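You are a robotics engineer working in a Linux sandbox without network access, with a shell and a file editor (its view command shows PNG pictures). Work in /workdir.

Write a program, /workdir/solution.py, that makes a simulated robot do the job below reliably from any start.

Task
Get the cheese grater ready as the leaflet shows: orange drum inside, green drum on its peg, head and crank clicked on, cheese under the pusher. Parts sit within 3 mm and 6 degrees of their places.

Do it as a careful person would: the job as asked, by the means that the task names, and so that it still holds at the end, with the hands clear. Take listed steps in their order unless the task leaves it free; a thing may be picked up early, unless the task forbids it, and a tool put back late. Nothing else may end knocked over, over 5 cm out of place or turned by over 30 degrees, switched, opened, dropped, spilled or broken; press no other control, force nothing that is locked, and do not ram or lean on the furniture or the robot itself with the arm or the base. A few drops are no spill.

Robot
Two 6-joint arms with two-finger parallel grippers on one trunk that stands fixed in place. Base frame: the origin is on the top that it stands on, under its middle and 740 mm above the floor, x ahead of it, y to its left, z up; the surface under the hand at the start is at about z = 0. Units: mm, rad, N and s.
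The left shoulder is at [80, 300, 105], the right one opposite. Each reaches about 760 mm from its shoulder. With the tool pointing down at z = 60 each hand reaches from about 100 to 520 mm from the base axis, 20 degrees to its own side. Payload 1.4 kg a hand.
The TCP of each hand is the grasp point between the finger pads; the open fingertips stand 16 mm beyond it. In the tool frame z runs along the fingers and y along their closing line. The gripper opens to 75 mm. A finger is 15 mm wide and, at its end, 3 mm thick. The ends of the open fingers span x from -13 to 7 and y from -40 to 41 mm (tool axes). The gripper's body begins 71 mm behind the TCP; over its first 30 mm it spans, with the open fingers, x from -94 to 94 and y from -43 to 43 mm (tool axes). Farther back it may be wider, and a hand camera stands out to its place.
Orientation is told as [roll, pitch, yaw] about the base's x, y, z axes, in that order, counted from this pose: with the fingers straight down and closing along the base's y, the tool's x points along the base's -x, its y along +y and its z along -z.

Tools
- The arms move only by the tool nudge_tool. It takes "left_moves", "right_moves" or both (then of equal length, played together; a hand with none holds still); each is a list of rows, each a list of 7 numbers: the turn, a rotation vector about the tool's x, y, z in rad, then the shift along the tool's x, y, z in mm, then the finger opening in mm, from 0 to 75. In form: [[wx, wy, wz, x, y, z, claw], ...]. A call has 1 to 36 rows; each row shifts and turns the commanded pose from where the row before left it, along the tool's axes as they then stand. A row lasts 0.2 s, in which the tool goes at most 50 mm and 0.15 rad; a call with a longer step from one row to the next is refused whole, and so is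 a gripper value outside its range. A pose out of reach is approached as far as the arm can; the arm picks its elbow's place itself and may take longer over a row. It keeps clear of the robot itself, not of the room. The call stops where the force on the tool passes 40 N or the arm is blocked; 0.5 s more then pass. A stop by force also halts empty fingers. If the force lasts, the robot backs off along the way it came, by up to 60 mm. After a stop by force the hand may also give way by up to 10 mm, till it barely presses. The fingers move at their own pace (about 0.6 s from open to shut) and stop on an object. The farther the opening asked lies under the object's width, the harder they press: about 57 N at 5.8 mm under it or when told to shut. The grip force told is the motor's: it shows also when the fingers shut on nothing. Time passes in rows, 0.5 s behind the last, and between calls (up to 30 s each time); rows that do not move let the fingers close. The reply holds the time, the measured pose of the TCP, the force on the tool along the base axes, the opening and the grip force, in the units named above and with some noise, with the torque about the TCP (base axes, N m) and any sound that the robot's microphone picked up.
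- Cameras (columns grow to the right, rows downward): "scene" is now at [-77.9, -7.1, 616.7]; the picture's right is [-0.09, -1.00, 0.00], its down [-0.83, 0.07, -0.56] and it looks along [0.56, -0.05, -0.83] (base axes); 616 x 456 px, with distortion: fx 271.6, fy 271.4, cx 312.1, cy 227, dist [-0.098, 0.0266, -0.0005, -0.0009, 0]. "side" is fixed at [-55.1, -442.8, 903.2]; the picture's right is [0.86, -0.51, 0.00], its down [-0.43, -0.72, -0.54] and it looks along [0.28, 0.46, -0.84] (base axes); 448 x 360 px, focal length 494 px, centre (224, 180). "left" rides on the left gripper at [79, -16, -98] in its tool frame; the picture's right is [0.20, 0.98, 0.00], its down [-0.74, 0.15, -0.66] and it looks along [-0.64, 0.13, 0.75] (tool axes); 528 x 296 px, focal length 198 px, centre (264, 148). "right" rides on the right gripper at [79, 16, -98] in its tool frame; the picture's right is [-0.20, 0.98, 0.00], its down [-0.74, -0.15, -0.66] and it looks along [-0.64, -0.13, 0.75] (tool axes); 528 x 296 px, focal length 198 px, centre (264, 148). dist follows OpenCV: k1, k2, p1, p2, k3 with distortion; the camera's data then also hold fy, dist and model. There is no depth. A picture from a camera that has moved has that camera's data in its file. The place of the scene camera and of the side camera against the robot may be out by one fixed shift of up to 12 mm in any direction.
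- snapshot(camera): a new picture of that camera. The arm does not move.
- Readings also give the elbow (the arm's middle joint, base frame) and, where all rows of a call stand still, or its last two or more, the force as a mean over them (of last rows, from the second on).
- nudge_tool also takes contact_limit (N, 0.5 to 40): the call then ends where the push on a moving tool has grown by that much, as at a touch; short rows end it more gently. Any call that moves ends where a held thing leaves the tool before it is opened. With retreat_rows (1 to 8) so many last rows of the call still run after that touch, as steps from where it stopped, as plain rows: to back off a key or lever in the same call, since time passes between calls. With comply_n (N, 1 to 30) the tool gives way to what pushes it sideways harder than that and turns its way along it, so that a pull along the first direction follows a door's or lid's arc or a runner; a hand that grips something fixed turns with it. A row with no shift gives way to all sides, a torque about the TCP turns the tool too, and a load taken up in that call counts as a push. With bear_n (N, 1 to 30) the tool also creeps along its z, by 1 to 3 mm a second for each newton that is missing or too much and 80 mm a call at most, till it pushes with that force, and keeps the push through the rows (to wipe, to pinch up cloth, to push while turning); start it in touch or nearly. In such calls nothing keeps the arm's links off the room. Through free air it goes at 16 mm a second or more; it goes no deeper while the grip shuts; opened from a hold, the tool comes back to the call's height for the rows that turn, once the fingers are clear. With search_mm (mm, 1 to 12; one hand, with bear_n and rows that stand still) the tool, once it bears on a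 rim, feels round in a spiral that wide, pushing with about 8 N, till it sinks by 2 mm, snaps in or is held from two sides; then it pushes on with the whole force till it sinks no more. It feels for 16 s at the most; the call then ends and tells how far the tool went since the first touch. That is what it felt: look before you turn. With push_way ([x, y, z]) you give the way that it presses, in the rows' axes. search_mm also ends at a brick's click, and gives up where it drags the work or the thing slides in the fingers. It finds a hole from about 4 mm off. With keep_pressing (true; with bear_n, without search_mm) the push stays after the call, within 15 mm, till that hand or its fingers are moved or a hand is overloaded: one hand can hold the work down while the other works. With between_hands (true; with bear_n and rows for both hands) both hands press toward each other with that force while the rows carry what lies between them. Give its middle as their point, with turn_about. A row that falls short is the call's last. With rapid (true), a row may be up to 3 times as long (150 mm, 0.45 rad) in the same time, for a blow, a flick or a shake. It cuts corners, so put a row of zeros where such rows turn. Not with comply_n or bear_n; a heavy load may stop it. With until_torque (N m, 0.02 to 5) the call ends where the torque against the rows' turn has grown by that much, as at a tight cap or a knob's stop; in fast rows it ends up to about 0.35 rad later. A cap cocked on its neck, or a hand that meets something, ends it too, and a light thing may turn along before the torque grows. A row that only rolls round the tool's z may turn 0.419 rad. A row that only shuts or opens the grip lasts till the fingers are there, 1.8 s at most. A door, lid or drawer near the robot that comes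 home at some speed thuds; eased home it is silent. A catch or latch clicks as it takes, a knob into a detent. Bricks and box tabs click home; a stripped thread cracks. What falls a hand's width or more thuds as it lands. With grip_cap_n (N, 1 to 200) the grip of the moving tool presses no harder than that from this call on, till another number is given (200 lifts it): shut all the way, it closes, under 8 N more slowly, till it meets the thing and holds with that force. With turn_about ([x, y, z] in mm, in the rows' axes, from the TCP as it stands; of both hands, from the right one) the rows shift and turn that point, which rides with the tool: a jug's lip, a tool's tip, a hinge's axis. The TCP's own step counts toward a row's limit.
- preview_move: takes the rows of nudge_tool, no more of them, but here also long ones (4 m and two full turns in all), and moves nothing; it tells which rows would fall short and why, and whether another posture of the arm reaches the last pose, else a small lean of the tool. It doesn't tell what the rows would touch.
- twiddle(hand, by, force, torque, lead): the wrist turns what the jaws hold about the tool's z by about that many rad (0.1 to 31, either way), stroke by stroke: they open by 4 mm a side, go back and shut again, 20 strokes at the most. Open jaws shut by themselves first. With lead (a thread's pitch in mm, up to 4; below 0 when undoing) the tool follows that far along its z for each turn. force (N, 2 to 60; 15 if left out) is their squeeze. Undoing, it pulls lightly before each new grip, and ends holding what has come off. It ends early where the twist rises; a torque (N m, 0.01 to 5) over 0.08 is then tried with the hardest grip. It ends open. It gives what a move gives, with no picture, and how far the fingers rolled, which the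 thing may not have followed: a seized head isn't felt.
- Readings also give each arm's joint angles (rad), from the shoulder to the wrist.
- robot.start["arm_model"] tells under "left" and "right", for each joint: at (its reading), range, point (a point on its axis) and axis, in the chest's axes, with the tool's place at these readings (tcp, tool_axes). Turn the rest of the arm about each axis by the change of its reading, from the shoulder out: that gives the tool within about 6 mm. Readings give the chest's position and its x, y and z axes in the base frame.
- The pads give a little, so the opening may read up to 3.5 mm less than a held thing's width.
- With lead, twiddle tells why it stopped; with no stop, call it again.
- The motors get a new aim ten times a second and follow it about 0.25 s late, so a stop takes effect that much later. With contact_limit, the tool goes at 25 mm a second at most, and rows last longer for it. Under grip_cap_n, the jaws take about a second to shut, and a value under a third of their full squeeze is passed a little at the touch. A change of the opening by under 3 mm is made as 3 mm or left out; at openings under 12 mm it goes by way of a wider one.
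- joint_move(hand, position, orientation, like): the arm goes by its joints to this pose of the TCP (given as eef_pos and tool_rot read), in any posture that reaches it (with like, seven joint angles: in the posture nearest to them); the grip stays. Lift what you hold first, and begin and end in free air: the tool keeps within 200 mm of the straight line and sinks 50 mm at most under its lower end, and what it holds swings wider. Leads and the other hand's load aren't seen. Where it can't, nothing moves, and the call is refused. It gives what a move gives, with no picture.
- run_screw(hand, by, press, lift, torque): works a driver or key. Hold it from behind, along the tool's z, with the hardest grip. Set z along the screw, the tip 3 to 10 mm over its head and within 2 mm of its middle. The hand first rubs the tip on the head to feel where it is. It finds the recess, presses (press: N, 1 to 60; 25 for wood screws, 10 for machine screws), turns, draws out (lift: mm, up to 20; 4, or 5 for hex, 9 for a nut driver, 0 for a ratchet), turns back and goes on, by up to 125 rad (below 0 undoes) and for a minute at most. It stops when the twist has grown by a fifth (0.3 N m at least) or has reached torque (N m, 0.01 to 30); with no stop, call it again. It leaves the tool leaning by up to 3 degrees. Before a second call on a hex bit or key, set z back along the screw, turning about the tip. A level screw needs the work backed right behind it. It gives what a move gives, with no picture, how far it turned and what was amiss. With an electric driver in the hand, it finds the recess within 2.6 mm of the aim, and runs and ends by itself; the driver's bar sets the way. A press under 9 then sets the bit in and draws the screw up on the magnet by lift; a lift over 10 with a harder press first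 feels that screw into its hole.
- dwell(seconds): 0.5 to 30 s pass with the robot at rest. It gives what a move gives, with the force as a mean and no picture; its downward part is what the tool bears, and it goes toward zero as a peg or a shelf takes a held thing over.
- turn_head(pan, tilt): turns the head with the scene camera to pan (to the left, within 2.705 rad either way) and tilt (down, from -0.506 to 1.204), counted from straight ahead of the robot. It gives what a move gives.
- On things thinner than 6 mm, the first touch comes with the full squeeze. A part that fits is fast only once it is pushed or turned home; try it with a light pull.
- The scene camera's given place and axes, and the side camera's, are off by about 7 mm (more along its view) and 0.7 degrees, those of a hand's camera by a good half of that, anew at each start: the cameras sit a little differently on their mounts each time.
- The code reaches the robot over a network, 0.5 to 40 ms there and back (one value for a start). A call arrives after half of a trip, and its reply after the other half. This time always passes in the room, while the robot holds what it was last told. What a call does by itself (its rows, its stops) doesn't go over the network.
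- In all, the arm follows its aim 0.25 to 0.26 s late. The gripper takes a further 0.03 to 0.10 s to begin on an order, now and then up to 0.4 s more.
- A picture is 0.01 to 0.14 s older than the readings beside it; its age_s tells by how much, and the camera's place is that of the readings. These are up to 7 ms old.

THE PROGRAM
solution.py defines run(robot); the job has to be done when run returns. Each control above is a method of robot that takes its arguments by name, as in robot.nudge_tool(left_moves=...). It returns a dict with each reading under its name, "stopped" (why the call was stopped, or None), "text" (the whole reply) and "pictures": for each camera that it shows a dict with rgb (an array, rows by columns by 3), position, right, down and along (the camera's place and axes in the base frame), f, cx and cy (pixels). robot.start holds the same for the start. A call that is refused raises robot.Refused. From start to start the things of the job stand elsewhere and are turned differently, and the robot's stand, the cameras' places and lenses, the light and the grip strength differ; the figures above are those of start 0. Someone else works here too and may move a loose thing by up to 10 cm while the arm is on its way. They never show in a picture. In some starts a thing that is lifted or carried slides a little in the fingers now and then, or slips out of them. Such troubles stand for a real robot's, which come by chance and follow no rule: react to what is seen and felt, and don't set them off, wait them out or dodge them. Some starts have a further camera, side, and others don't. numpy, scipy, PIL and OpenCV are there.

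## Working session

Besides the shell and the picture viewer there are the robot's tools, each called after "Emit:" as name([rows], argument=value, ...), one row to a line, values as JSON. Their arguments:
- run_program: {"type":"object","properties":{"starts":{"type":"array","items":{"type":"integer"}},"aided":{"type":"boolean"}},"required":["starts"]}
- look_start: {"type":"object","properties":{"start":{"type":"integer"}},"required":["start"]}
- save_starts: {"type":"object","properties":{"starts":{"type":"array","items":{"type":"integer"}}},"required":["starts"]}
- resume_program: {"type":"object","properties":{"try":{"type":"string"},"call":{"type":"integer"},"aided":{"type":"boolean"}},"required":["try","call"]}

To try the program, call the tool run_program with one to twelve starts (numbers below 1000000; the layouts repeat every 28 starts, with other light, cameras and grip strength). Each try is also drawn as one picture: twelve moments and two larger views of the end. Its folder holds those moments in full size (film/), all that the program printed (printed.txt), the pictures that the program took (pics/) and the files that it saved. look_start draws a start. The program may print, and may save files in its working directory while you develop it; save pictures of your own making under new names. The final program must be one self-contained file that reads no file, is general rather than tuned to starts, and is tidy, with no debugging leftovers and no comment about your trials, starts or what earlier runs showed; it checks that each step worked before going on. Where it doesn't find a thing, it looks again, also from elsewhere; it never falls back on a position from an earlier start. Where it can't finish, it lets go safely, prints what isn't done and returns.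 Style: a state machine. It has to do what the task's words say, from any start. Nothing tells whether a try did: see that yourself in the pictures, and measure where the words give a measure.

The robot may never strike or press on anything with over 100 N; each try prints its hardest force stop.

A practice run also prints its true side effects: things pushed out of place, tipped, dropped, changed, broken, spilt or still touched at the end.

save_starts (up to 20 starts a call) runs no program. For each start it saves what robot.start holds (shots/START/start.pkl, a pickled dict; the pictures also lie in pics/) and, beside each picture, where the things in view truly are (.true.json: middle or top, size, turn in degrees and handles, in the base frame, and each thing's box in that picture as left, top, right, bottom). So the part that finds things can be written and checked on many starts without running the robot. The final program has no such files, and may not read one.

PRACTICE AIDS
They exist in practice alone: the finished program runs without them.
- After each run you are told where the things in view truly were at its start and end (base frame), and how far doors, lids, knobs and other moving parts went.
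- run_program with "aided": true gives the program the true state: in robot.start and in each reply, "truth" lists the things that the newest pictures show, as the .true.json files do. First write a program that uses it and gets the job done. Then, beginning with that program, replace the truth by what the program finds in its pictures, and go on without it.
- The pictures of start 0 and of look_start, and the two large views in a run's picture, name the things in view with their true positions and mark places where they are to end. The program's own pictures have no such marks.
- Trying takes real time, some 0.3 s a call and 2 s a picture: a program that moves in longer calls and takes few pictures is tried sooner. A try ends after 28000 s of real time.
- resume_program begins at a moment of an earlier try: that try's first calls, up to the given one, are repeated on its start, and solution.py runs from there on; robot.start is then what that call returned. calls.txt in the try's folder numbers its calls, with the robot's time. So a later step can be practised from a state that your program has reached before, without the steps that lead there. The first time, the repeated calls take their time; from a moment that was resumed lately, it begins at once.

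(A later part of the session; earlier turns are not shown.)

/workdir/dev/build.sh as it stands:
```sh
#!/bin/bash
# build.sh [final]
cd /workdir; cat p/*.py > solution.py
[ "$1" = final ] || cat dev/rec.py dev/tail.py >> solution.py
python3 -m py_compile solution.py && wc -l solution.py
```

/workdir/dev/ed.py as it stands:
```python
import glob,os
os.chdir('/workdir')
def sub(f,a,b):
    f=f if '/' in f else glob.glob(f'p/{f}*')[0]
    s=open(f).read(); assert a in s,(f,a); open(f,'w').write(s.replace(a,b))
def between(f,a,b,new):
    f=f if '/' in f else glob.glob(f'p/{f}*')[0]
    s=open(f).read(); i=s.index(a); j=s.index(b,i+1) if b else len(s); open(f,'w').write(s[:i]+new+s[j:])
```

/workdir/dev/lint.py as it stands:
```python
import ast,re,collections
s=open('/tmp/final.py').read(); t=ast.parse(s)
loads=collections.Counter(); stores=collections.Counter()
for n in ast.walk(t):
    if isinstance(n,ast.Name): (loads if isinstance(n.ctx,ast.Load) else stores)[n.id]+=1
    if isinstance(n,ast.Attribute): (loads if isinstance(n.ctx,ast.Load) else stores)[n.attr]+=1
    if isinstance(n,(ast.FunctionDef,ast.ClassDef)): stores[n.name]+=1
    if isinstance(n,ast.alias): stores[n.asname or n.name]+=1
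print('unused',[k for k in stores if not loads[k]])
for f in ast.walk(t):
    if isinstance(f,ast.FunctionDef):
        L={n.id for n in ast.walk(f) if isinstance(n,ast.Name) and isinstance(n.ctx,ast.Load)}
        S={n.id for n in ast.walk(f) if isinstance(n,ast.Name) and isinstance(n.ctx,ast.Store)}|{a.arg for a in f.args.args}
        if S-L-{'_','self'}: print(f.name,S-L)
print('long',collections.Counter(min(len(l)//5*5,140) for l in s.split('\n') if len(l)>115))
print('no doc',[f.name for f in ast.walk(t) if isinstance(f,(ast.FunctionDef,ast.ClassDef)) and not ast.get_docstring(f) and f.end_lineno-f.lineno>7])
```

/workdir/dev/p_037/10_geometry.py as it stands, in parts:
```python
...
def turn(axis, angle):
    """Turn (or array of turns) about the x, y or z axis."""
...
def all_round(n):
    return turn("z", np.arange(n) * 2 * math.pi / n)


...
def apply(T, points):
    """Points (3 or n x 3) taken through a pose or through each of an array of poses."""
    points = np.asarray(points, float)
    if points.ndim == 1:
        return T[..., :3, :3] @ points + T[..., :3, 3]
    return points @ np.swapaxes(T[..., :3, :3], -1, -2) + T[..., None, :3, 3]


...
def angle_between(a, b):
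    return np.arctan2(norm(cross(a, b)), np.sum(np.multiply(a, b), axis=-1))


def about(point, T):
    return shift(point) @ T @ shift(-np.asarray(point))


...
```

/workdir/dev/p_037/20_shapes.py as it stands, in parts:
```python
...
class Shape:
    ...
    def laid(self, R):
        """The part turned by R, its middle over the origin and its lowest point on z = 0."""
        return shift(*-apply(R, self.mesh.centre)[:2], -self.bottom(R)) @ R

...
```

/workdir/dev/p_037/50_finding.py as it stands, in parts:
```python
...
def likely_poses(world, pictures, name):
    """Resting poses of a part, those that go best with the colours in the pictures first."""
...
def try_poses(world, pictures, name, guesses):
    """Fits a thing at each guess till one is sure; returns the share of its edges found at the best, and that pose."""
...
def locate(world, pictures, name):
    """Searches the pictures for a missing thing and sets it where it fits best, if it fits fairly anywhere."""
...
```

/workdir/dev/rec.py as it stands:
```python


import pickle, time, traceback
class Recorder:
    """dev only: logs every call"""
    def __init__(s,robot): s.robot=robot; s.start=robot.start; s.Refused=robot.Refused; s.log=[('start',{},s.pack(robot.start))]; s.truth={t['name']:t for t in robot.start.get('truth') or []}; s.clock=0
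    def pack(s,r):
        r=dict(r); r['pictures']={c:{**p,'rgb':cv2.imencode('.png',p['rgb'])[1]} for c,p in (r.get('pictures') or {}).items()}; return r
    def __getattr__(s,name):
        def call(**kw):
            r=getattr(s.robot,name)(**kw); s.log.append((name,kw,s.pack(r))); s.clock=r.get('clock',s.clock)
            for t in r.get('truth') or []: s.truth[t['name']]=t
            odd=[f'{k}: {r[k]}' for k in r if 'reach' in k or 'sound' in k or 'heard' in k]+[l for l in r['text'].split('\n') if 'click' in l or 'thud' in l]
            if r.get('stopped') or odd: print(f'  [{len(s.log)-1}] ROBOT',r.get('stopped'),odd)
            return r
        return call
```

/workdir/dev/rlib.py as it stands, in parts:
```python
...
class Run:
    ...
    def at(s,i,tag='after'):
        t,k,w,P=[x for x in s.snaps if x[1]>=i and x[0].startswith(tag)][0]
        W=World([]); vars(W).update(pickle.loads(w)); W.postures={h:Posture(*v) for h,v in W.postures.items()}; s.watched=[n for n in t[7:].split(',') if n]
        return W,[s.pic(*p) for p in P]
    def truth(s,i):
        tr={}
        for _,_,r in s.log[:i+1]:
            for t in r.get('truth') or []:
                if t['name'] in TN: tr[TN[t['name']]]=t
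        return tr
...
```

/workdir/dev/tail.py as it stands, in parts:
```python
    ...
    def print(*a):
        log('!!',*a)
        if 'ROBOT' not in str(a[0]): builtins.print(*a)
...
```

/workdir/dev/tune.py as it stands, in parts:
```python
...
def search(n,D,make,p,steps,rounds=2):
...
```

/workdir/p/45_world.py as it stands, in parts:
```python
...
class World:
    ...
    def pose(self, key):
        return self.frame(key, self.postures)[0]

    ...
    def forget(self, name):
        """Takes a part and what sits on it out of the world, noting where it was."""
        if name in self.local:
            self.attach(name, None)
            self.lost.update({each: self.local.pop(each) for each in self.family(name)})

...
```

```bash
cd /workdir; cat p/50_finding.py; grep -n "^SEATS" -B14 -A22 p/20_shapes.py; grep -nE '^[A-Z!]' runs/037_start127/trace.txt | cut -c1-170 | head -40
```

```text
# ---------------------------------------------------------------- finding things

CELL, CELLS, FIRST_CELL = 6.0, (28, 226, 136), np.array([-30.0, -620, 0])
Trial = namedtuple("Trial", "share pose")


def colour_volume(world, pictures, colour):
    """For each cell over the table (by z, y, x), the share of the pictures that show that colour there."""
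    total = np.zeros((*CELLS, 2), np.float32)
    for picture in pictures:
        world.mark_robot(picture)
        camera = world.camera(picture)[0]
        to_camera, alike = inv(camera), picture.colour_map(colour)
        covered, explained = np.zeros((2, *alike.shape), np.uint8)
        for name in set(world.local) - {"board"}:
            mesh, T = SHAPES[name].mesh, to_camera @ world.frame(name, picture.postures)[0]
            picture.paint(covered, mesh, T, 1)
            picture.paint(explained, mesh, T, 1, likeness(HUES[mesh.colours, :2], HUES[colour]) > 0.25)
        pixels = np.dstack([*np.indices(alike.shape)[::-1], np.ones(alike.shape)])
        rays = pixels @ (camera[:3, :3] @ inv(picture.lens)).T
        ground = camera[:2, 3] + rays[..., :2] * camera[2, 3] / np.maximum(-rays[..., 2:], 0.01)
        free = (rays[..., 2] < -0.2) & (ground < world.walls).all(-1) & (picture.robot_depth > 5e3)
        counts = np.where(covered, np.maximum(alike, 0), 1) * (free & (cv2.dilate(explained, np.ones((5, 5))) == 0))
        layers = np.dstack([alike * counts, counts])
        for k in range(CELLS[0]):
            plane = picture.lens @ (to_camera @ shift(FIRST_CELL + k * CELL * Z))[:3, [0, 1, 3]] * (CELL, CELL, 1)
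            total[k] += cv2.warpPerspective(layers, plane, CELLS[:0:-1], flags=cv2.INTER_LINEAR | cv2.WARP_INVERSE_MAP)
    return total[..., 0] / (total[..., 1] + 1)


def find_walls(world, pictures):
    """The table's wood ends at the walls ahead and to the left."""
    wood = colour_volume(world, pictures, WOOD)[0]
    ends = [np.flatnonzero(ndimage.minimum_filter1d(np.percentile(wood, 80, axis), 5) > 0.4)[-1] + 2 for axis in (0, 1)]
    world.walls = FIRST_CELL[:2] + CELL * np.array(ends)


def template(mesh, rest):
    """Points on a resting part that should show its colours and points beside it that should not, with weights."""
    points, faces = mesh.surface_samples(4000)
    points, normals, colours = apply(rest, points), mesh.normals[faces] @ rest[:3, :3].T, mesh.colours[faces]
    outward = np.maximum((normals * (points - apply(rest, mesh.centre))).sum(1), 0)
    on = np.where(normals[:, 2] > 0.5, 4, normals[:, 2] > -0.5) * (colours != GREY)
    beside = (abs(normals[:, 2]) < 0.5) * outward * (colours != GREY)
    on, beside = pick_evenly(on, 90), pick_evenly(beside, 60)
    rarity = np.bincount(colours[on])[colours[on]] ** -0.5
    return (np.vstack([points[on] - 2 * normals[on], points[beside] + 12 * normals[beside]]),
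            colours[np.r_[on, beside]], np.r_[rarity / rarity.sum(), np.full(60, -0.7 / 60)])


def distinct(shape, poses, distance, angle):
    kept = []
    for T in poses:
        if all(np.any(np.array(shape.mismatch(T, other)) > (distance, angle)) for other in kept):
            kept.append(T)
            yield T


def likely_poses(world, pictures, name):
    """Resting poses of a part, those that go best with the colours in the pictures first."""
    shape, found = SHAPES[name], []
    pad = int(shape.mesh.radius / CELL) + 4
    volumes = {colour: np.pad(colour_volume(world, pictures, colour), ((0, 0), (pad, pad), (pad, pad)))
               for colour in set(shape.mesh.colours) - {GREY}}
    floor = FIRST_CELL + CELL * grid([0], *map(range, CELLS[1:]))[:, ::-1]
    under = {each: np.zeros(CELLS[1:], np.float32) for each in SCENERY}
    for each in under.keys() & world.local.keys() if name not in SCENERY else ():
        under[each].flat = SHAPES[each].distance(world.pose(each), floor) < (-10 if each == "board" else 0)
    for rest in shape.rests:
        points, colours, weights = template(shape.solid, rest)
        for turned in distinct(shape, all_round(24 * math.ceil(shape.mesh.radius / 100)) @ rest, 5, 0.01):
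            for height in (0,) if name in SCENERY else (0, BOARD_TOP, BOARD_TOP + PLATE_TOP):
                T = shift(0, 0, height) @ turned
                cells = (apply(T @ inv(rest), points) / CELL).round().astype(int) + (pad, pad, 0)
                score = -under["leaflet"] - under["board"] * (height == 0)
                for (i, j, k), colour, weight in zip(cells, colours, weights):
                    if 0 <= k < CELLS[0]:
                        cv2.scaleAdd(volumes[colour][k, j:j + CELLS[1], i:i + CELLS[2]], weight, score, score)
                for _ in range(2):
                    _, best, _, place = cv2.minMaxLoc(score)
                    found.append((best, shift(FIRST_CELL + CELL * np.r_[place, 0]) @ T))
                    cv2.circle(score, place, 10, -1, -1)
    return distinct(shape, [T for _, T in sorted(found, key=lambda item: -item[0])], 25, 0.5)


def first_doubt(name):
    return np.array([0, 0, 0.025, 5, 5, 0]) if name in SCENERY else spread(0.1, 6)


def try_poses(world, pictures, name, guesses):
    """Fits a thing at each guess till one is sure; returns the share of its edges found at the best, and that pose."""
    trials = [Trial(-1, SAME)]
    for T in guesses:
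        world.put(name, T, first_doubt(name))
        counts, shares = np.transpose(list(world.fit(pictures, world.family(name), 9)[1].values()))
        trials.append(Trial(shares @ counts / (counts.sum() + 10), world.pose(name)))
        world.reject()
        if trials[-1].share > SURE_FIT:
            break
    return max(trials, key=attrgetter("share"))


def locate(world, pictures, name):
    """Searches the pictures for a missing thing and sets it where it fits best, if it fits fairly anywhere."""
    shape, likely, trials = SHAPES[name], likely_poses(world, pictures, name), []
    slides = shift(np.outer(range(-72, 73, 18) if name in SCENERY else (), X))
    variants = np.vstack([about(shape.mesh.centre, all_round(4)), slides])
    guesses = [world.lost[name]] if name in world.lost else []
    if name in SEATS and SEATS[name].host in world.local:
        guesses.append(place_of(world, name))
    for lot in (guesses, []):
        lot += islice(likely, 4 + 2 * len(shape.rests))
        trials.append(try_poses(world, pictures, name, lot))
        if trials[-1].share < SURE_FIT:
            trials.append(try_poses(world, pictures, name, distinct(shape, trials[-1].pose @ variants, 5, 0.1)))
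        best = max(trials, key=attrgetter("share"))
        if best.share > FAIR_FIT + 0.1:
            break
    world.put(name, best.pose, first_doubt(name))
    if best.share < FAIR_FIT:
        world.forget(name)
    return name in world.local


def other_poses(world, name):
    """Where else a part may be: slid and swivelled between the fingers, stuck where it was to slide home, or turned."""
    parent, T = world.parent[name], world.pose(name)
    if parent in HANDS:
        tool = world.pose(parent)
        down = tool[:3, 1] * tool[2, 1] - Z
        return [shift(down * drop) @ tool @ turn("y", angle) @ inv(tool) @ T
                for angle, drop in grid(np.linspace(-1.2, 1.2, 9), range(0, 41, 10)) if abs(angle) * drop < 13]
    if parent and SEATS[name].short:
        return [shift(way_out(name, place_of(world, name)) * out) @ T for out in np.arange(8, SEATS[name].depth, 8)]
    return [T @ turned for turned in LOOKALIKES.get(name, ())]


def reconsider(world, pictures, name, lost):
    """Moves a part to the best of its likely poses if it has been lost or if that fits the pictures clearly better."""
    parent, guesses = world.parent[name], other_poses(world, name)
    if not guesses:
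        return
    share, T = try_poses(deepcopy(world), pictures, name, [world.pose(name)])
    needed = FAIR_FIT if lost else max(share + 0.12, GOOD_FIT)
    if share < GOOD_FIT:
        share, T = try_poses(deepcopy(world), pictures, name, [T, *guesses])
    if share > needed:
        world.put(name, T, first_doubt(name))
        world.attach(name, parent)


def find_everything(fixed_cameras, pictures):
    """First sight of the table. With each thing that is found, the errors of arms and cameras are worked out afresh."""
    world = World(fixed_cameras)
    world.follow(pictures[-1].postures)
    for hand in HANDS:
        world.accept(world.fit([picture for picture in pictures if picture.camera == hand][:3], [hand])[0])
    sketch = deepcopy(world)
    for name in SHAPES:
        if name == "leaflet":
            find_walls(sketch, pictures)
            world.walls = sketch.walls
        if locate(sketch, pictures, name):
            world.put(name, sketch.pose(name), 2 * first_doubt(name))
            early = len(world.local) < 4
            weight = world.fit(pictures, list(world.local), 12 if early else 3, first=1 if early else 0.1)[0]
            sketch = deepcopy(world)
            sketch.accept(weight)
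    return sketch


364-                 all_round(2), solid=Mesh(stack(rim, BEECH)))
365-
366-
367-SHAPES = {"stand": stand_shape(), "green drum": drum_shape(GREEN), "board": board_shape(),
368-          "orange drum": drum_shape(ORANGE), "head": head_shape(), "cheese": cheese_shape(), "leaflet": leaflet_shape(),
369-          "cup": cup_shape(), "crank": crank_shape(), "pusher": pusher_shape()}
370-SCENERY = ("board", "leaflet")
371-# Turns after which a part looks the same from afar, but not from close by.
372-LOOKALIKES = {"pusher": [turn("z", 90 * DEG)]}
373-
374-# Where each part belongs, in the leaflet's order: on which part, its pose there, the way out (in that part's axes), its
375-# own point that goes in first, how far it slides in, from how much farther out it comes straight, how far short of its
376-# place it is let go, how far short it may be left, the push that seats it, and how well it has to be aimed.
377-Seat = namedtuple("Seat", "host pose out tip depth lead short near push slack")
378:SEATS = {"cup": Seat("stand", RING @ shift(0, 0, 18), Z, (0, 0, 0), 8, 25, 0, 3.5, 3, 1.5),
379-         "green drum": Seat("stand", PEG @ shift(0, 0, 18), Z, (0, 0, 0), 23, 25, 0, 3.5, 6, 1.5),
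380-         "head": Seat("stand", POST @ shift(0, 0, POST_TOP) @ inv(HOPPER), Z, (7.2, 0, 0), 23, 25, 0, 3, 30, 1.0),
381-         "orange drum": Seat("head", BARREL @ shift(0, 0, -59), -X, (0, 0, 92.6), 77, 45, 0, 7, 4, 1.5),
382-         "crank": Seat("head", BARREL @ shift(0, 0, 47.2), X, (0, 0, 0), 16, 25, 0, 3, 28, 1.0),
383-         "cheese": Seat("head", HOPPER @ shift(-0.6, 0, 84.5), Z, (0, 0, 0), 56.5, 25, 40.5, 12, 0, 1.2),
384-         "pusher": Seat("head", HOPPER @ shift(0, 0, 120.5), Z, (0, 0, 0), 20.5, 25, 3, 3.5, 0, 1.0)}
385-# The parts that click on, each with the part that has to be held against the push.
386-CLICK_ON = {"head": None, "crank": "orange drum"}
387-
388-
1:RISE [0] t=0 cpu=0
2:SURVEY [1] t=2 cpu=0
14:CHOOSE [33] t=77 cpu=42
15:TAKE [33] t=77 cpu=44 green drum right seated=False cost 0.1 w54 at(-2.1 0.0 81.6) z(0.3 0.2 -0.9)->(0.3 -0.2 -0.9) (437.4 -72.2 11.5)->(365.0 -495.0 0.0)
20:SET_ASIDE [40] t=118 cpu=46
21:!!   [41] ROBOT stopped in row 7 (right hand): the held thing left the tool; the commanded pose is now the measured one []
22:!! set_aside: stopped in row 7 (right hand): the held thing left the tool; the commanded pose is now the measured one
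23:RECOVER [41] t=122 cpu=46
26:SURVEY [46] t=128 cpu=46
35:!! survey: not found: green drum
36:RECOVER [75] t=192 cpu=63
37:SURVEY [76] t=205 cpu=63
45:!! survey: not found: green drum
46:RECOVER [106] t=280 cpu=79
47:SURVEY [107] t=291 cpu=79
55:CHOOSE [139] t=364 cpu=94
56:TAKE [139] t=364 cpu=96 stand right seated=False cost 0.8 w51 at(40.1 -35.3 78.0) z(0.0 -0.0 -1.0)->(0.0 0.0 -1.0) (195.4 3.7 9.8)->(326.0 0.0 12.0)
61:SET_ASIDE [146] t=389 cpu=98
65:RELEASE [153] t=400 cpu=99
69:CHOOSE [159] t=407 cpu=100
70:TAKE [159] t=407 cpu=101 cup left seated=True cost 0.1 w4 at(42.1 -1.6 50.7) z(0.3 0.1 -1.0)->(0.3 -0.1 -1.0) (371.0 186.6 12.9)->(304.1 57.3 30.8)
76:FIT [169] t=428 cpu=104
88:RELEASE [186] t=447 cpu=108
92:CHOOSE [192] t=452 cpu=109
93:TAKE [192] t=452 cpu=111 green drum right seated=True cost 2.1 w54 at(-5.2 0.0 58.0) z(0.4 0.0 -0.9)->(0.4 0.8 -0.5) (477.7 -151.2 18.1)->(372.7 -44.0 30.5)
99:FIT [202] t=471 cpu=112
111:RELEASE [219] t=492 cpu=117
115:CHOOSE [225] t=497 cpu=117
116:TAKE [225] t=497 cpu=119 head right seated=False cost 4.8 w51 at(7.2 1.7 121.0) z(-0.2 0.8 -0.5)->(0.9 -0.0 -0.5) (208.7 220.4 12.9)->(350.0 -510.0 0.0)
123:SET_ASIDE [237] t=517 cpu=121
126:RELEASE [243] t=531 cpu=122
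130:CHOOSE [249] t=536 cpu=123
131:TAKE [249] t=536 cpu=124 head right seated=True cost 1.2 w45 at(8.5 0.0 121.5) z(-0.0 -0.6 -0.8)->(0.1 0.6 -0.8) (351.9 -512.9 2.3)->(287.5 -22.1 98.2)
138:FIT [261] t=554 cpu=125
178:!!   [310] ROBOT None ['heard: snap']
182:RELEASE [313] t=654 cpu=137
186:CHOOSE [319] t=659 cpu=138
187:TAKE [319] t=659 cpu=148 orange drum left seated=False cost 8.1 w54 at(-5.6 0.0 57.1) z(0.7 -0.6 -0.3)->(-0.3 0.2 -0.9) (320.0 302.1 13.6)->(357.6 450.2 29.4)
192:SET_ASIDE [327] t=687 cpu=151
195:RELEASE [332] t=703 cpu=155
```

```bash
cd /workdir; grep -n "park_both\|approach_seat" solution.py; sed -n 26,56p runs/037_start127/trace.txt | cut -c1-170; sed -n 92,99p runs/037_start127/trace.txt | cut -c1-170; cd dev; OMP_NUM_THREADS=1 python3 rlib.py 37 127 139:green:110
```

```text
1903:    def park_both(self):
1913:        self.park_both()
2062:    def approach_seat(self, move):
2253:        worker.approach_seat(move)
2298:        self.worker.park_both()
SURVEY [46] t=128 cpu=46
  [75] cup 0.85/993 err(-3.9 2.7 0.8) dyaw 0.0 tilt 0.2/0
  [75] green drum 0.12/656 err(-32.9 -55.2 116.7) dyaw 0.0 tilt 14.2/39
  [75] cheese 0.91/187 err(-4.9 1.9 1.2) dyaw -0.4 tilt 1.1/0
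  [75] pusher 0.79/369 err(-4.4 2.5 1.1) dyaw 0.2 tilt 1.1/0
  [75] crank 0.83/447 err(-3.8 1.7 -0.4) dyaw -0.9 tilt 0.6/0
  [75] head 0.85/1346 err(-3.8 2.3 0.4) dyaw -0.0 tilt 0.4/0
  [75] orange drum 0.68/752 err(-3.9 2.5 1.1) dyaw 0.0 tilt 0.7/0
  [75] stand 0.82/2266 err(-3.5 1.9 0.7) dyaw 0.0 tilt 2.4/3
!! survey: not found: green drum
RECOVER [75] t=192 cpu=63
SURVEY [76] t=205 cpu=63
  [106] cup 0.85/732 err(-3.9 2.7 0.8) dyaw 0.0 tilt 0.2/0
  [106] cheese 0.88/137 err(-5.0 1.9 1.1) dyaw -0.3 tilt 1.0/0
  [106] pusher 0.75/236 err(-4.2 2.5 1.0) dyaw 0.0 tilt 0.9/0
  [106] crank 0.84/398 err(-4.0 1.5 -0.1) dyaw -0.9 tilt 0.8/0
  [106] head 0.88/1120 err(-3.8 2.4 0.3) dyaw -0.0 tilt 0.4/0
  [106] orange drum 0.71/530 err(-3.9 2.4 1.0) dyaw 0.0 tilt 0.7/0
  [106] stand 0.82/1263 err(-3.6 1.8 0.7) dyaw 0.1 tilt 2.5/3
!! survey: not found: green drum
RECOVER [106] t=280 cpu=79
SURVEY [107] t=291 cpu=79
  [139] cup 0.86/892 err(-3.8 2.7 0.9) dyaw 0.0 tilt 0.2/0
  [139] cheese 0.90/160 err(-4.9 2.0 1.2) dyaw -0.2 tilt 0.9/0
  [139] pusher 0.77/311 err(-4.1 2.7 0.9) dyaw -0.0 tilt 0.8/0
  [139] crank 0.82/339 err(-3.8 1.6 0.1) dyaw -1.0 tilt 0.8/0
  [139] head 0.85/1055 err(-3.8 2.4 0.4) dyaw -0.0 tilt 0.4/0
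  [139] orange drum 0.71/681 err(-3.8 2.6 0.9) dyaw 0.0 tilt 0.7/0
  [139] stand 0.81/1697 err(-3.6 2.0 0.8) dyaw 0.1 tilt 2.5/3
CHOOSE [139] t=364 cpu=94
TAKE [139] t=364 cpu=96 stand right seated=False cost 0.8 w51 at(40.1 -35.3 78.0) z(0.0 -0.0 -1.0)->(0.0 0.0 -1.0) (195.4 3.7 9.8)->(326.0 0.0 12.0)
CHOOSE [192] t=452 cpu=109
TAKE [192] t=452 cpu=111 green drum right seated=True cost 2.1 w54 at(-5.2 0.0 58.0) z(0.4 0.0 -0.9)->(0.4 0.8 -0.5) (477.7 -151.2 18.1)->(372.7 -44.0 30.5)
  [195] green drum 0.83/201 err(-2.6 1.6 0.6) dyaw 0.0 tilt 38.6/39
  [197] green drum 0.82/199 err(-2.6 1.6 0.6) dyaw 0.0 tilt 38.7/39
  [199] green drum 0.86/263 err(-3.0 1.3 0.8) dyaw 0.0 tilt 39.3/39
  [200] claw right 0 -> 53.0 force 57.2
  [202] green drum 0.81/241 err(-3.2 1.2 1.4) dyaw 0.0 tilt 39.4/38
FIT [202] t=471 cpu=112Traceback (most recent call last):
  File "/workdir/dev/rlib.py", line 28, in <module>
    c=apply(inv(w.camera(p)[0])@w.pose(n),eval(a[3]) if len(a)>3 else SHAPES[n].mesh.centre); u=p.pixels(c); r=rad*p.f/c[2]
                                ~~~~~~^^^
  File "/workdir/p/45_world.py", line 79, in pose
    return self.frame(key, self.postures)[0]
           ~~~~~~~~~~^^^^^^^^^^^^^^^^^^^^
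  File "/workdir/p/45_world.py", line 75, in frame
    T = above @ self.local[key] @ about(centre, from_step(self.error(key)))
                ~~~~~~~~~~^^^^^
KeyError: 'green drum'
```

View /workdir/dev/v.png

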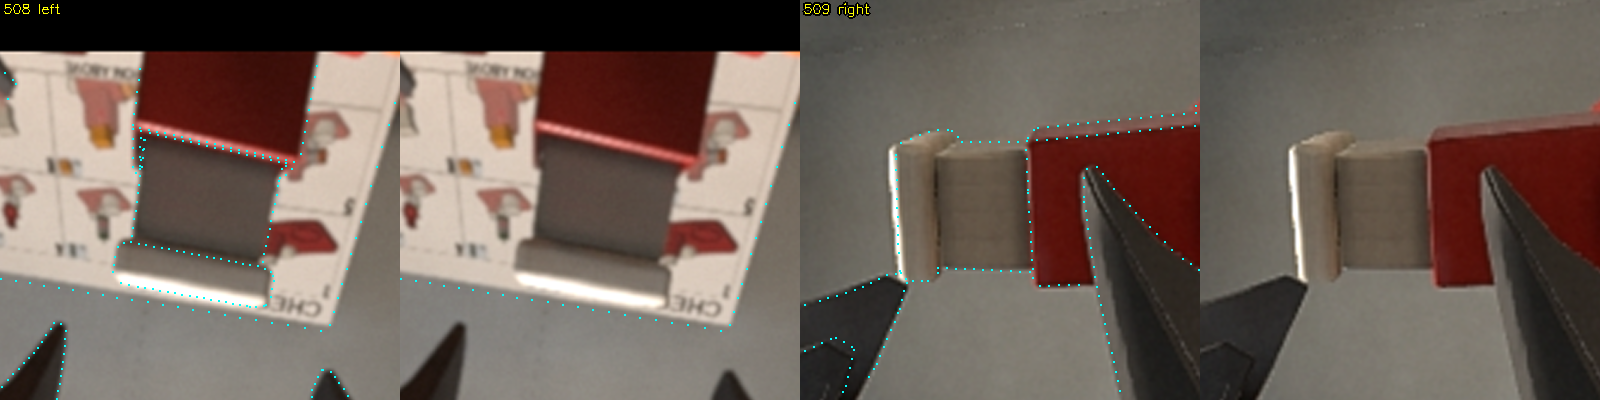

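```bash
cd /workdir; ls runs/037_start127/film; grep -n "def drum_shape" -A32 p/20_shapes.py; grep -n "^class Shape" -A50 p/20_shapes.py
```

```text
00_0s.png
01_44s.png
02_77s.png
03_155s.png
04_219s.png
05_297s.png
06_458s.png
07_641s.png
08_804s.png
09_937s.png
10_1099s.png
11_1232s.png
298:def drum_shape(colour):
299-    """A drum standing on its open end, with its axle on top."""
300-    profile = [(24, 85), (24, 15.5), (24, 0), (29.1, 0), (29.1, 15.5), (27.3, 15.5), (27.3, 89.3), (27.6, 92.3),
301-               (25, 95), (7.6, 95), (7.6, 105.3)]
302-    mesh = Mesh(lathe(profile, [GREY] + [colour] * 4 + [GREY] + [colour] * 4),
303-                lathe([(5.7, 105.35), (5.7, 119.6), (4.3, 121)], WHITE, n=12))
304-    tilts = range(-100, 101, 10)
305-    holds = grips((0, 0, 76), Y, 54.4, tilts) + grips((0, 0, 55), Y, 54.4, tilts)
306-    holds += grips((0, 0, 109), Y, 13, (-90, -65, -40, 40, 65, 90), gap=9, cost=8)
307-    if colour == ORANGE:
308-        holds += grips((0, 0, 3), Y, 58, (-65, -58, -52, -45, 45, 52, 58, 65), Z, pad=8, cost=0.3)
309-    return Shape(mesh, [cylinder(28.5, 0, 92.6), cylinder(7.8, 92.6, 121)], all_round(24), [SAME, turn("x", 91 * DEG)],
310-                 holds, weight=0.9)
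311-
312-
313-def cup_shape():
314-    mesh = Mesh(lathe([(35.8, 0), (44.5, 58), (41.7, 58), (33, 3)], WHITE))
315-    prisms = [cylinder(40.2, 0, 58, taper=0.15, wall=3), cylinder(36, 0, 3)]
316-    holds = grips((41.2, 0, 45), (1, 0, -0.15), 4.5, range(-75, 76, 15), gap=13)
317-    holds += grips((30, 0, 29), Z, 58, (-15, 0, 15), -X, cost=1)
318-    return Shape(mesh, prisms, all_round(24), [SAME, turn("x", 81.4 * DEG), turn("x", math.pi)], holds, weight=0.5,
319-                 solid=Mesh(lathe([(35.8, 0), (44.5, 58)], WHITE)))
320-
321-
322-def pusher_shape():
323-    mesh = Mesh(block(43.2, 37.8, 0.3, 60, 1.5, WHITE), block(52, 46, 51, 64, 3.3, WHITE))
324-    tilts = range(-100, 101, 10)
325-    holds = grips((0, 0, 58), Y, 46, tilts, pad=4) + grips((0, 0, 58), X, 52, tilts, pad=4)
326-    for y, width, way in ((X, 42.8, Y), (Y, 37.8, X), (Z, 64, Y)):
327-        holds += grips((0, 0, 32), y, width, range(-180, 180, 15), way, gap=7, cost=1)
328-    rests = [SAME, turn("x", 85.5 * DEG), turn("y", 85 * DEG), turn("x", math.pi)]
329-    return Shape(mesh, [Prism(43, 38, 0, 53), Prism(52, 46, 53, 64)], all_round(2), rests, holds, weight=0.5)
330-
203:class Shape:
204-    """A part as cameras and planner know it: its twins (turns that leave it the same), rests and grips."""
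205-
206-    def __init__(self, mesh, prisms, twins=SAME[None], rests=(SAME,), holds=(), weight=0.0, solid=None, squeeze=200):
207-        self.mesh, self.solid, self.prisms, self.twins, self.weight = mesh, solid or mesh, prisms, twins, weight
208-        self.squeeze = squeeze
209-        self.round = len(twins) > 4 and np.allclose(twins[:, 2, 2], 1)
210-        self.rests = [self.laid(R) for R in rests]
211-        self.points = self.spread(np.vstack([mesh.vertices, mesh.surface_samples(300)[0]]), 48)
212-        self.grips = []
213-        for grip in filter(self.fits, holds):
214-            if all(abs(twins @ grip.pose - other.pose).max((1, 2)).min() > 0.01 for other in self.grips):
215-                self.grips.append(grip)
216-
217-    def laid(self, R):
218-        """The part turned by R, its middle over the origin and its lowest point on z = 0."""
219-        return shift(*-apply(R, self.mesh.centre)[:2], -self.bottom(R)) @ R
220-
221-    def bottom(self, T):
222-        return apply(T, self.mesh.vertices)[:, 2].min()
223-
224-    def spread(self, points, n):
225-        chosen, gaps = [], norm(points - self.mesh.centre)
226-        for _ in range(n):
227-            chosen.append(points[gaps.argmax()])
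228-            gaps = np.minimum(gaps, norm(points - chosen[-1]))
229-        return np.array(chosen)
230-
231-    def fits(self, grip):
232-        balls = hand_balls("left", grip.opening)
233-        return (self.distance(SAME, apply(grip.pose, balls[:, :3])) - balls[:, 3]).min() > 3
234-
235-    def distance(self, T, points):
236-        return np.min([prism.distance(T, points) for prism in self.prisms], axis=0)
237-
238-    def twin_near(self, T, other):
239-        """Of the poses that look the same as T, the one nearest to another pose."""
240-        if self.round:
241-            D = inv(T) @ other
242-            return T @ turn("z", math.atan2(D[1, 0] - D[0, 1], D[0, 0] + D[1, 1]))
243-        twins = T @ self.twins
244-        return twins[(twins[:, :3, :3] * other[:3, :3]).sum((1, 2)).argmax()]
245-
246-    def mismatch(self, T, other):
247-        """How far the middle is off and by what angle the part is turned."""
248-        return (norm(apply(T, self.mesh.centre) - apply(other, self.mesh.centre)),
249-                norm(to_step(inv(self.twin_near(T, other)) @ other)[:3]))
250-
251-
252-BOARD_TOP, PLATE_TOP, POST_TOP, HOPPER_TOP = 12.0, 18.0, 85.4, 141.0
253-POST, PEG, RING = shift(40.1, -35.3, 0), shift(35.2, 53.1, 0), shift(-48.3, -35.4, 0)
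```

View /workdir/runs/037_start127/film.png

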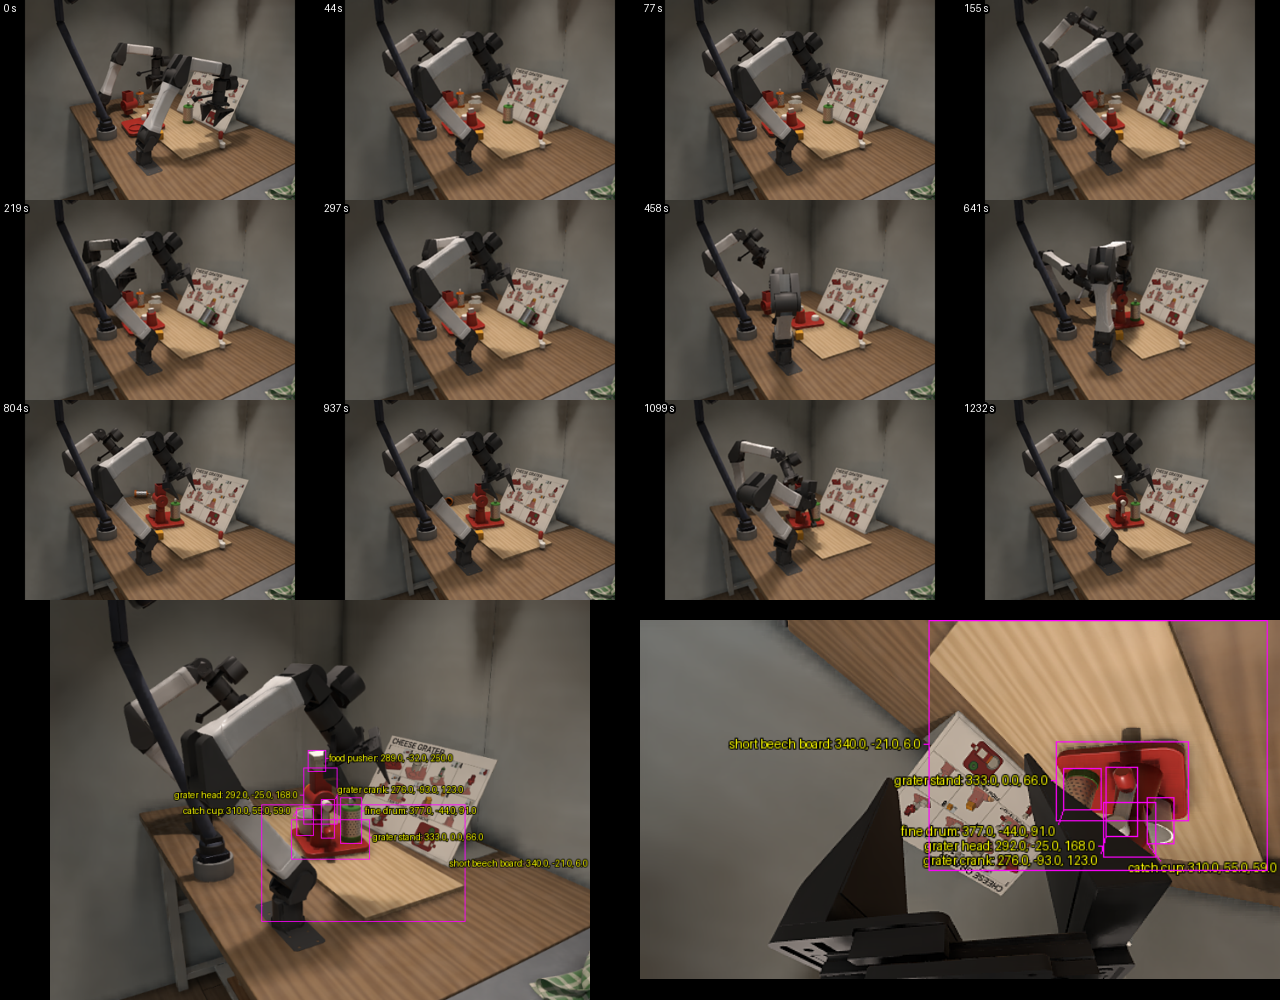

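```bash
cd /workdir/dev; grep -n "not found" -A1 ../runs/0{28,29,30,31,32,33,37}_start*/trace.txt | cut -c1-150; cat > lean.py <<'E'
from rlib import *
import time
def trial(run,start,i,name):
    R=Run(run,start); w,P=R.at(i); t=R.truth(i)[name]
    if name in w.local: w.forget(name)
    shape=SHAPES[name]
    print(run,start,i,name,'true',t['centre'],t['tilt'])
    L=list(islice(likely_poses(w,P,name),8))
    for T in L[:5]:
        tr=try_poses(w,P,name,[T])
        print('  guess',apply(T,shape.mesh.centre).round(),T[:3,2].round(1),'->',round(tr.share,2),apply(tr.pose,shape.mesh.centre).round(),tr.pose[:3,2].round(2))
    t0=time.time()
    leans=about(shape.mesh.centre,all_round(6)@turn('x',0.6)@inv(all_round(6)))
    for T in L[:3]:
        print('  lean',[round(try_poses(w,P,name,[T@l]).share,2) for l in leans])
    print(time.time()-t0)
trial(37,127,75,'green drum'); trial(37,127,106,'green drum')
E
OMP_NUM_THREADS=1 python3 lean.py
```

```text
../runs/029_start63/trace.txt:46:!! survey: not found: pusher
../runs/029_start63/trace.txt-47-RECOVER [98] t=230 cpu=49
--
../runs/029_start63/trace.txt:56:!! survey: not found: pusher
../runs/029_start63/trace.txt-57-RECOVER [129] t=310 cpu=58
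--
../runs/032_start110/trace.txt:367:!! survey: not found: crank
../runs/032_start110/trace.txt-368-RECOVER [553] t=1050 cpu=182
--
../runs/032_start110/trace.txt:377:!! survey: not found: crank
../runs/032_start110/trace.txt-378-RECOVER [582] t=1130 cpu=193
--
../runs/032_start110/trace.txt:387:!! survey: not found: crank
../runs/032_start110/trace.txt-388-RECOVER [615] t=1211 cpu=205
--
../runs/032_start110/trace.txt:787:!! survey: not found: crank
../runs/032_start110/trace.txt-788-RECOVER [1062] t=2053 cpu=319
--
../runs/032_start115/trace.txt:14:!! survey: not found: green drum
../runs/032_start115/trace.txt-15-RECOVER [33] t=78 cpu=52
--
../runs/037_start127/trace.txt:35:!! survey: not found: green drum
../runs/037_start127/trace.txt-36-RECOVER [75] t=192 cpu=63
--
../runs/037_start127/trace.txt:45:!! survey: not found: green drum
../runs/037_start127/trace.txt-46-RECOVER [106] t=280 cpu=79
37 127 75 green drum true [518.0, -153.0, 65.0] 39
  guess [ 498. -140.   58.] [-0.7  0.7 -0. ] -> 0.3 [ 497. -140.   55.] [-0.78  0.62 -0.07]
  guess [ 486. -164.   58.] [-1.  0. -0.] -> 0.3 [ 490. -157.   55.] [-0.98 -0.01 -0.21]
  guess [ 486. -170.   28.] [-0.9  0.5 -0. ] -> 0.26 [ 489. -165.   24.] [-0.91  0.42 -0.02]
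  guess [ 504. -188.   58.] [-0.9 -0.5 -0. ] -> 0.22 [ 505. -186.   53.] [-0.9  -0.44 -0.02]
  guess [ 588. -290.   28.] [ 1.   0.3 -0. ] -> 0.08 [ 590. -287.   26.] [ 0.97  0.24 -0.03]
  lean [np.float64(0.31), np.float64(0.36), np.float64(0.22), np.float64(0.17), np.float64(0.18), np.float64(0.21)]
  lean [np.float64(0.38), np.float64(0.33), np.float64(0.23), np.float64(0.21), np.float64(0.22), np.float64(0.28)]
  lean [np.float64(0.26), np.float64(0.29), np.float64(0.26), np.float64(0.22), np.float64(0.2), np.float64(0.21)]
6.91753363609314
37 127 106 green drum true [518.0, -153.0, 65.0] 39
  guess [ 492. -140.   28.] [-1.  0. -0.] -> 0.36 [ 497. -145.   24.] [-0.99  0.05 -0.1 ]
  guess [ 504. -170.   40.] [-0.9 -0.5 -0. ] -> 0.22 [ 503. -168.   44.] [-0.84 -0.54 -0.01]
  guess [ 492. -152.   58.] [-1.  0. -0.] -> 0.33 [ 493. -152.   55.] [-0.99 -0.04 -0.12]
  guess [ 504. -188.   58.] [-0.7 -0.7 -0. ] -> 0.2 [ 504. -186.   58.] [-0.71 -0.69 -0.12]
  guess [ 504. -116.   40.] [-0.9  0.5 -0. ] -> 0.2 [ 506. -120.   43.] [-0.89  0.45 -0.02]
  lean [np.float64(0.36), np.float64(0.29), np.float64(0.29), np.float64(0.27), np.float64(0.27), np.float64(0.33)]
  lean [np.float64(0.28), np.float64(0.22), np.float64(0.19), np.float64(0.22), np.float64(0.22), np.float64(0.33)]
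  lean [np.float64(0.47), np.float64(0.31), np.float64(0.25), np.float64(0.22), np.float64(0.28), np.float64(0.33)]
4.350387096405029
```

```bash
cd /workdir/dev; cat > lean.py <<'E'
from rlib import *
import time
R=Run(32,115)
last=None
for i in range(0,70):
    t=R.truth(i).get('green drum')
    if t and t['centre']!=last: print(i,t['centre'],t['tilt']); last=t['centre']
def trial(run,start,i,name):
    R=Run(run,start); w,P=R.at(i); t=R.truth(i)[name]
    if name in w.local: w.forget(name)
    shape=SHAPES[name]
    print(run,start,i,name,'true',t['centre'],t['tilt'])
    for angs in ((0.8,),(0.6,1.1)):
        old=shape.rests; shape.rests=[shape.laid(turn('x',a)) for a in angs]
        t0=time.time()
        L=list(islice(likely_poses(w,P,name),8)); shape.rests=old
        for T in L[:5]:
            tr=try_poses(w,P,name,[T])
            print('  guess',apply(T,shape.mesh.centre).round(),T[:3,2].round(1),'->',round(tr.share,2),apply(tr.pose,shape.mesh.centre).round(),tr.pose[:3,2].round(2), round(try_poses(w,P,name,[tr.pose]).share,2))
        print(time.time()-t0)
trial(37,127,75,'green drum'); trial(37,127,106,'green drum')
E
OMP_NUM_THREADS=1 python3 lean.py; sed -n 1,16p ../runs/032_start115/trace.txt
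```

```text
0 [353.0, -297.0, 73.0] 0
37 127 75 green drum true [518.0, -153.0, 65.0] 39
  guess [ 504. -152.   75.] [0.7 0.2 0.7] -> 0.78 [ 513. -151.   64.] [ 0.64 -0.01  0.77] 0.78
  guess [ 492. -134.   93.] [0.7 0.2 0.7] -> 0.28 [ 497. -134.   86.] [0.69 0.05 0.72] 0.36
  guess [ 504. -134.   75.] [ 0.6 -0.4  0.7] -> 0.39 [ 507. -137.   73.] [ 0.69 -0.23  0.68] 0.47
  guess [ 504. -158.   63.] [ 0.6 -0.4  0.7] -> 0.61 [ 513. -154.   64.] [ 0.64 -0.08  0.76] 0.78
  guess [ 486. -140.   93.] [0.4 0.6 0.7] -> 0.21 [ 492. -137.   89.] [0.29 0.57 0.77] 0.26
4.804479360580444
  guess [ 498. -170.   78.] [ 0.5 -0.3  0.8] -> 0.4 [ 504. -163.   73.] [ 0.41 -0.24  0.88] 0.5
  guess [ 504. -170.   65.] [ 0.8 -0.4  0.5] -> 0.33 [ 507. -165.   62.] [ 0.75 -0.33  0.58] 0.61
  guess [ 504. -146.   66.] [0.5 0.1 0.8] -> 0.78 [ 513. -150.   65.] [ 0.63 -0.01  0.77] 0.76
  guess [ 504. -170.   78.] [0.5 0.3 0.8] -> 0.3 [ 507. -166.   73.] [0.5  0.18 0.85] 0.76
  guess [ 504. -146.   83.] [ 0.8 -0.4  0.5] -> 0.36 [ 509. -143.   72.] [ 0.79 -0.36  0.5 ] 0.46
4.054612636566162
37 127 106 green drum true [518.0, -153.0, 65.0] 39
  guess [ 504. -152.   75.] [ 0.7 -0.   0.7] -> 0.81 [ 513. -151.   65.] [ 0.63 -0.01  0.78] 0.79
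  guess [ 498. -152.   93.] [ 0.5 -0.5  0.7] -> 0.25 [ 501. -153.   84.] [ 0.52 -0.46  0.72] 0.33
  guess [ 504. -158.   75.] [0.5 0.5 0.7] -> 0.29 [ 510. -154.   69.] [0.47 0.43 0.77] 0.39
  guess [ 504. -176.   93.] [0.4 0.6 0.7] -> 0.17 [ 504. -174.   92.] [0.39 0.6  0.7 ] 0.2
  guess [ 504. -164.   63.] [ 0.5 -0.5  0.7] -> 0.3 [ 510. -164.   64.] [ 0.49 -0.39  0.78] 0.37
4.94530177116394
  guess [ 504. -128.   78.] [ 0.5 -0.1  0.8] -> 0.33 [ 507. -131.   76.] [ 0.56 -0.11  0.82] 0.35
  guess [ 498. -146.   96.] [0.5 0.3 0.8] -> 0.4 [ 505. -147.   76.] [0.45 0.13 0.88] 0.79
  guess [ 498. -158.   65.] [-0.9 -0.2  0.5] -> 0.21 [ 498. -156.   64.] [-0.9  -0.21  0.39] 0.24
  guess [ 504. -128.   96.] [-0.5  0.3  0.8] -> 0.17 [ 508. -131.   91.] [-0.54  0.26  0.8 ] 0.18
  guess [  60. -428.   96.] [-0.4 -0.4  0.8] -> 0.07 [  60. -432.   97.] [-0.43 -0.37  0.82] 0.07
4.327776193618774
RISE [0] t=0 cpu=0
SURVEY [1] t=2 cpu=0
  found stand  err(4.4 5.2 0.2) dyaw 0.3 tilt 1.5/1
  found green drum  unknown
  found board  err(4.7 5.5 0.0) dyaw -0.3 tilt 0.0/0
  found orange drum  err(5.0 5.3 2.1) dyaw 0.0 tilt 0.3/0
  found head  err(4.6 6.0 0.3) dyaw 0.1 tilt 0.3/0
  found cheese  err(4.6 4.9 -2.0) dyaw 0.4 tilt 0.3/0
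  found leaflet  err(-11.5 6.0 3.3) dyaw 0.8 tilt 0.0/0
  found cup  err(5.7 6.2 1.4) dyaw 0.0 tilt 0.1/0
  found crank  err(4.8 3.6 -2.9) dyaw -0.5 tilt 1.0/0
  found pusher  err(4.6 6.1 2.4) dyaw 0.4 tilt 2.2/0
  walls [738. 490.]
!! survey: not found: green drum
RECOVER [33] t=78 cpu=52
SURVEY [34] t=109 cpu=52
```

```bash
cd /workdir/dev; cat > e.py <<'E'
from ed import *
sub('20','''        self.rests = [self.laid(R) for R in rests]
''','''        self.rests = [self.laid(R) for R in rests]
        self.leans = [self.laid(turn("x", 0.8) @ R) for R in all_round(math.ceil(4 / len(twins)))]
''')
sub('50','''def likely_poses(world, pictures, name):
    """Resting poses of a part, those that go best with the colours in the pictures first."""''','''def likely_poses(world, pictures, name, rests):
    """Poses of a part that rests in one of some ways, those that go best with the colours in the pictures first."""''')
sub('50','''    for rest in shape.rests:
        points, colours''','''    for rest in rests:
        points, colours''')
sub('50','''def locate(world, pictures, name):
    """Searches the pictures for a missing thing and sets it where it fits best, if it fits fairly anywhere."""
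    shape, likely, trials = SHAPES[name], likely_poses(world, pictures, name), []
''','''def search(world, pictures, name, rests):
    """Searches the pictures for a missing thing and sets it where it fits best, if it fits fairly anywhere."""
    shape, likely, trials = SHAPES[name], likely_poses(world, pictures, name, rests), []
''')
sub('50','4 + 2 * len(shape.rests))','4 + 2 * len(rests))')
sub('50','''def other_poses(world, name):''','''def locate(world, pictures, name):
    """Whether a missing thing is found, resting on a flat or else, if it is a loose part, leaning on something."""
    return (search(world, pictures, name, SHAPES[name].rests)
            or name in SEATS and search(world, pictures, name, SHAPES[name].leans))


def other_poses(world, name):''')
E
python3 e.py; cat > lean.py <<'E'
from rlib import *
import time
print({n:len(s.leans) for n,s in SHAPES.items()})
for run,start,i,name in ((37,127,75,'green drum'),(37,127,106,'green drum'),(32,115,33,'green drum'),(29,63,98,'pusher'),(32,110,553,'crank')):
    R=Run(run,start); w,P=R.at(i); t=R.truth(i)[name]
    if name in w.local: w.forget(name)
    t0=time.time(); ok=locate(w,P,name)
    print(run,start,i,name,'true',t['centre'],t['tilt'],ok,ok and (apply(w.pose(name),SHAPES[name].mesh.centre).round(),round(angle_between(w.pose(name)[:3,2],Z)/DEG)),round(time.time()-t0))
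E
OMP_NUM_THREADS=1 python3 lean.py; cd ..; bash dev/build.sh
```

```text
{'stand': 4, 'green drum': 1, 'board': 2, 'orange drum': 1, 'head': 4, 'cheese': 1, 'leaflet': 4, 'cup': 1, 'crank': 4, 'pusher': 2}
37 127 75 green drum true [518.0, -153.0, 65.0] 39 True (array([ 513., -151.,   64.]), 40) 11
37 127 106 green drum true [518.0, -153.0, 65.0] 39 True (array([ 513., -151.,   65.]), 39) 8
32 115 33 green drum true [353.0, -297.0, 73.0] 0 True (array([ 359., -292.,   72.]), 1) 5
29 63 98 pusher true [319.0, 9.0, 44.0] 0 True (array([314.,  10.,  45.]), 3) 6
32 110 553 crank true [315.0, -288.0, 25.0] 159 True (array([ 310., -291.,   26.]), 160) 9
2441 solution.py
```

```bash
cd /workdir; bash dev/build.sh; cat p/*.py > /tmp/final.py; python3 dev/lint.py; awk 'length>120' /tmp/final.py; rm -rf dev/p_038; cp -r p dev/p_038
```

```text
2441 solution.py
unused ['_']
long Counter({115: 59, 120: 11})
no doc ['__init__', '__init__', '__init__', '__init__', 'run']
```

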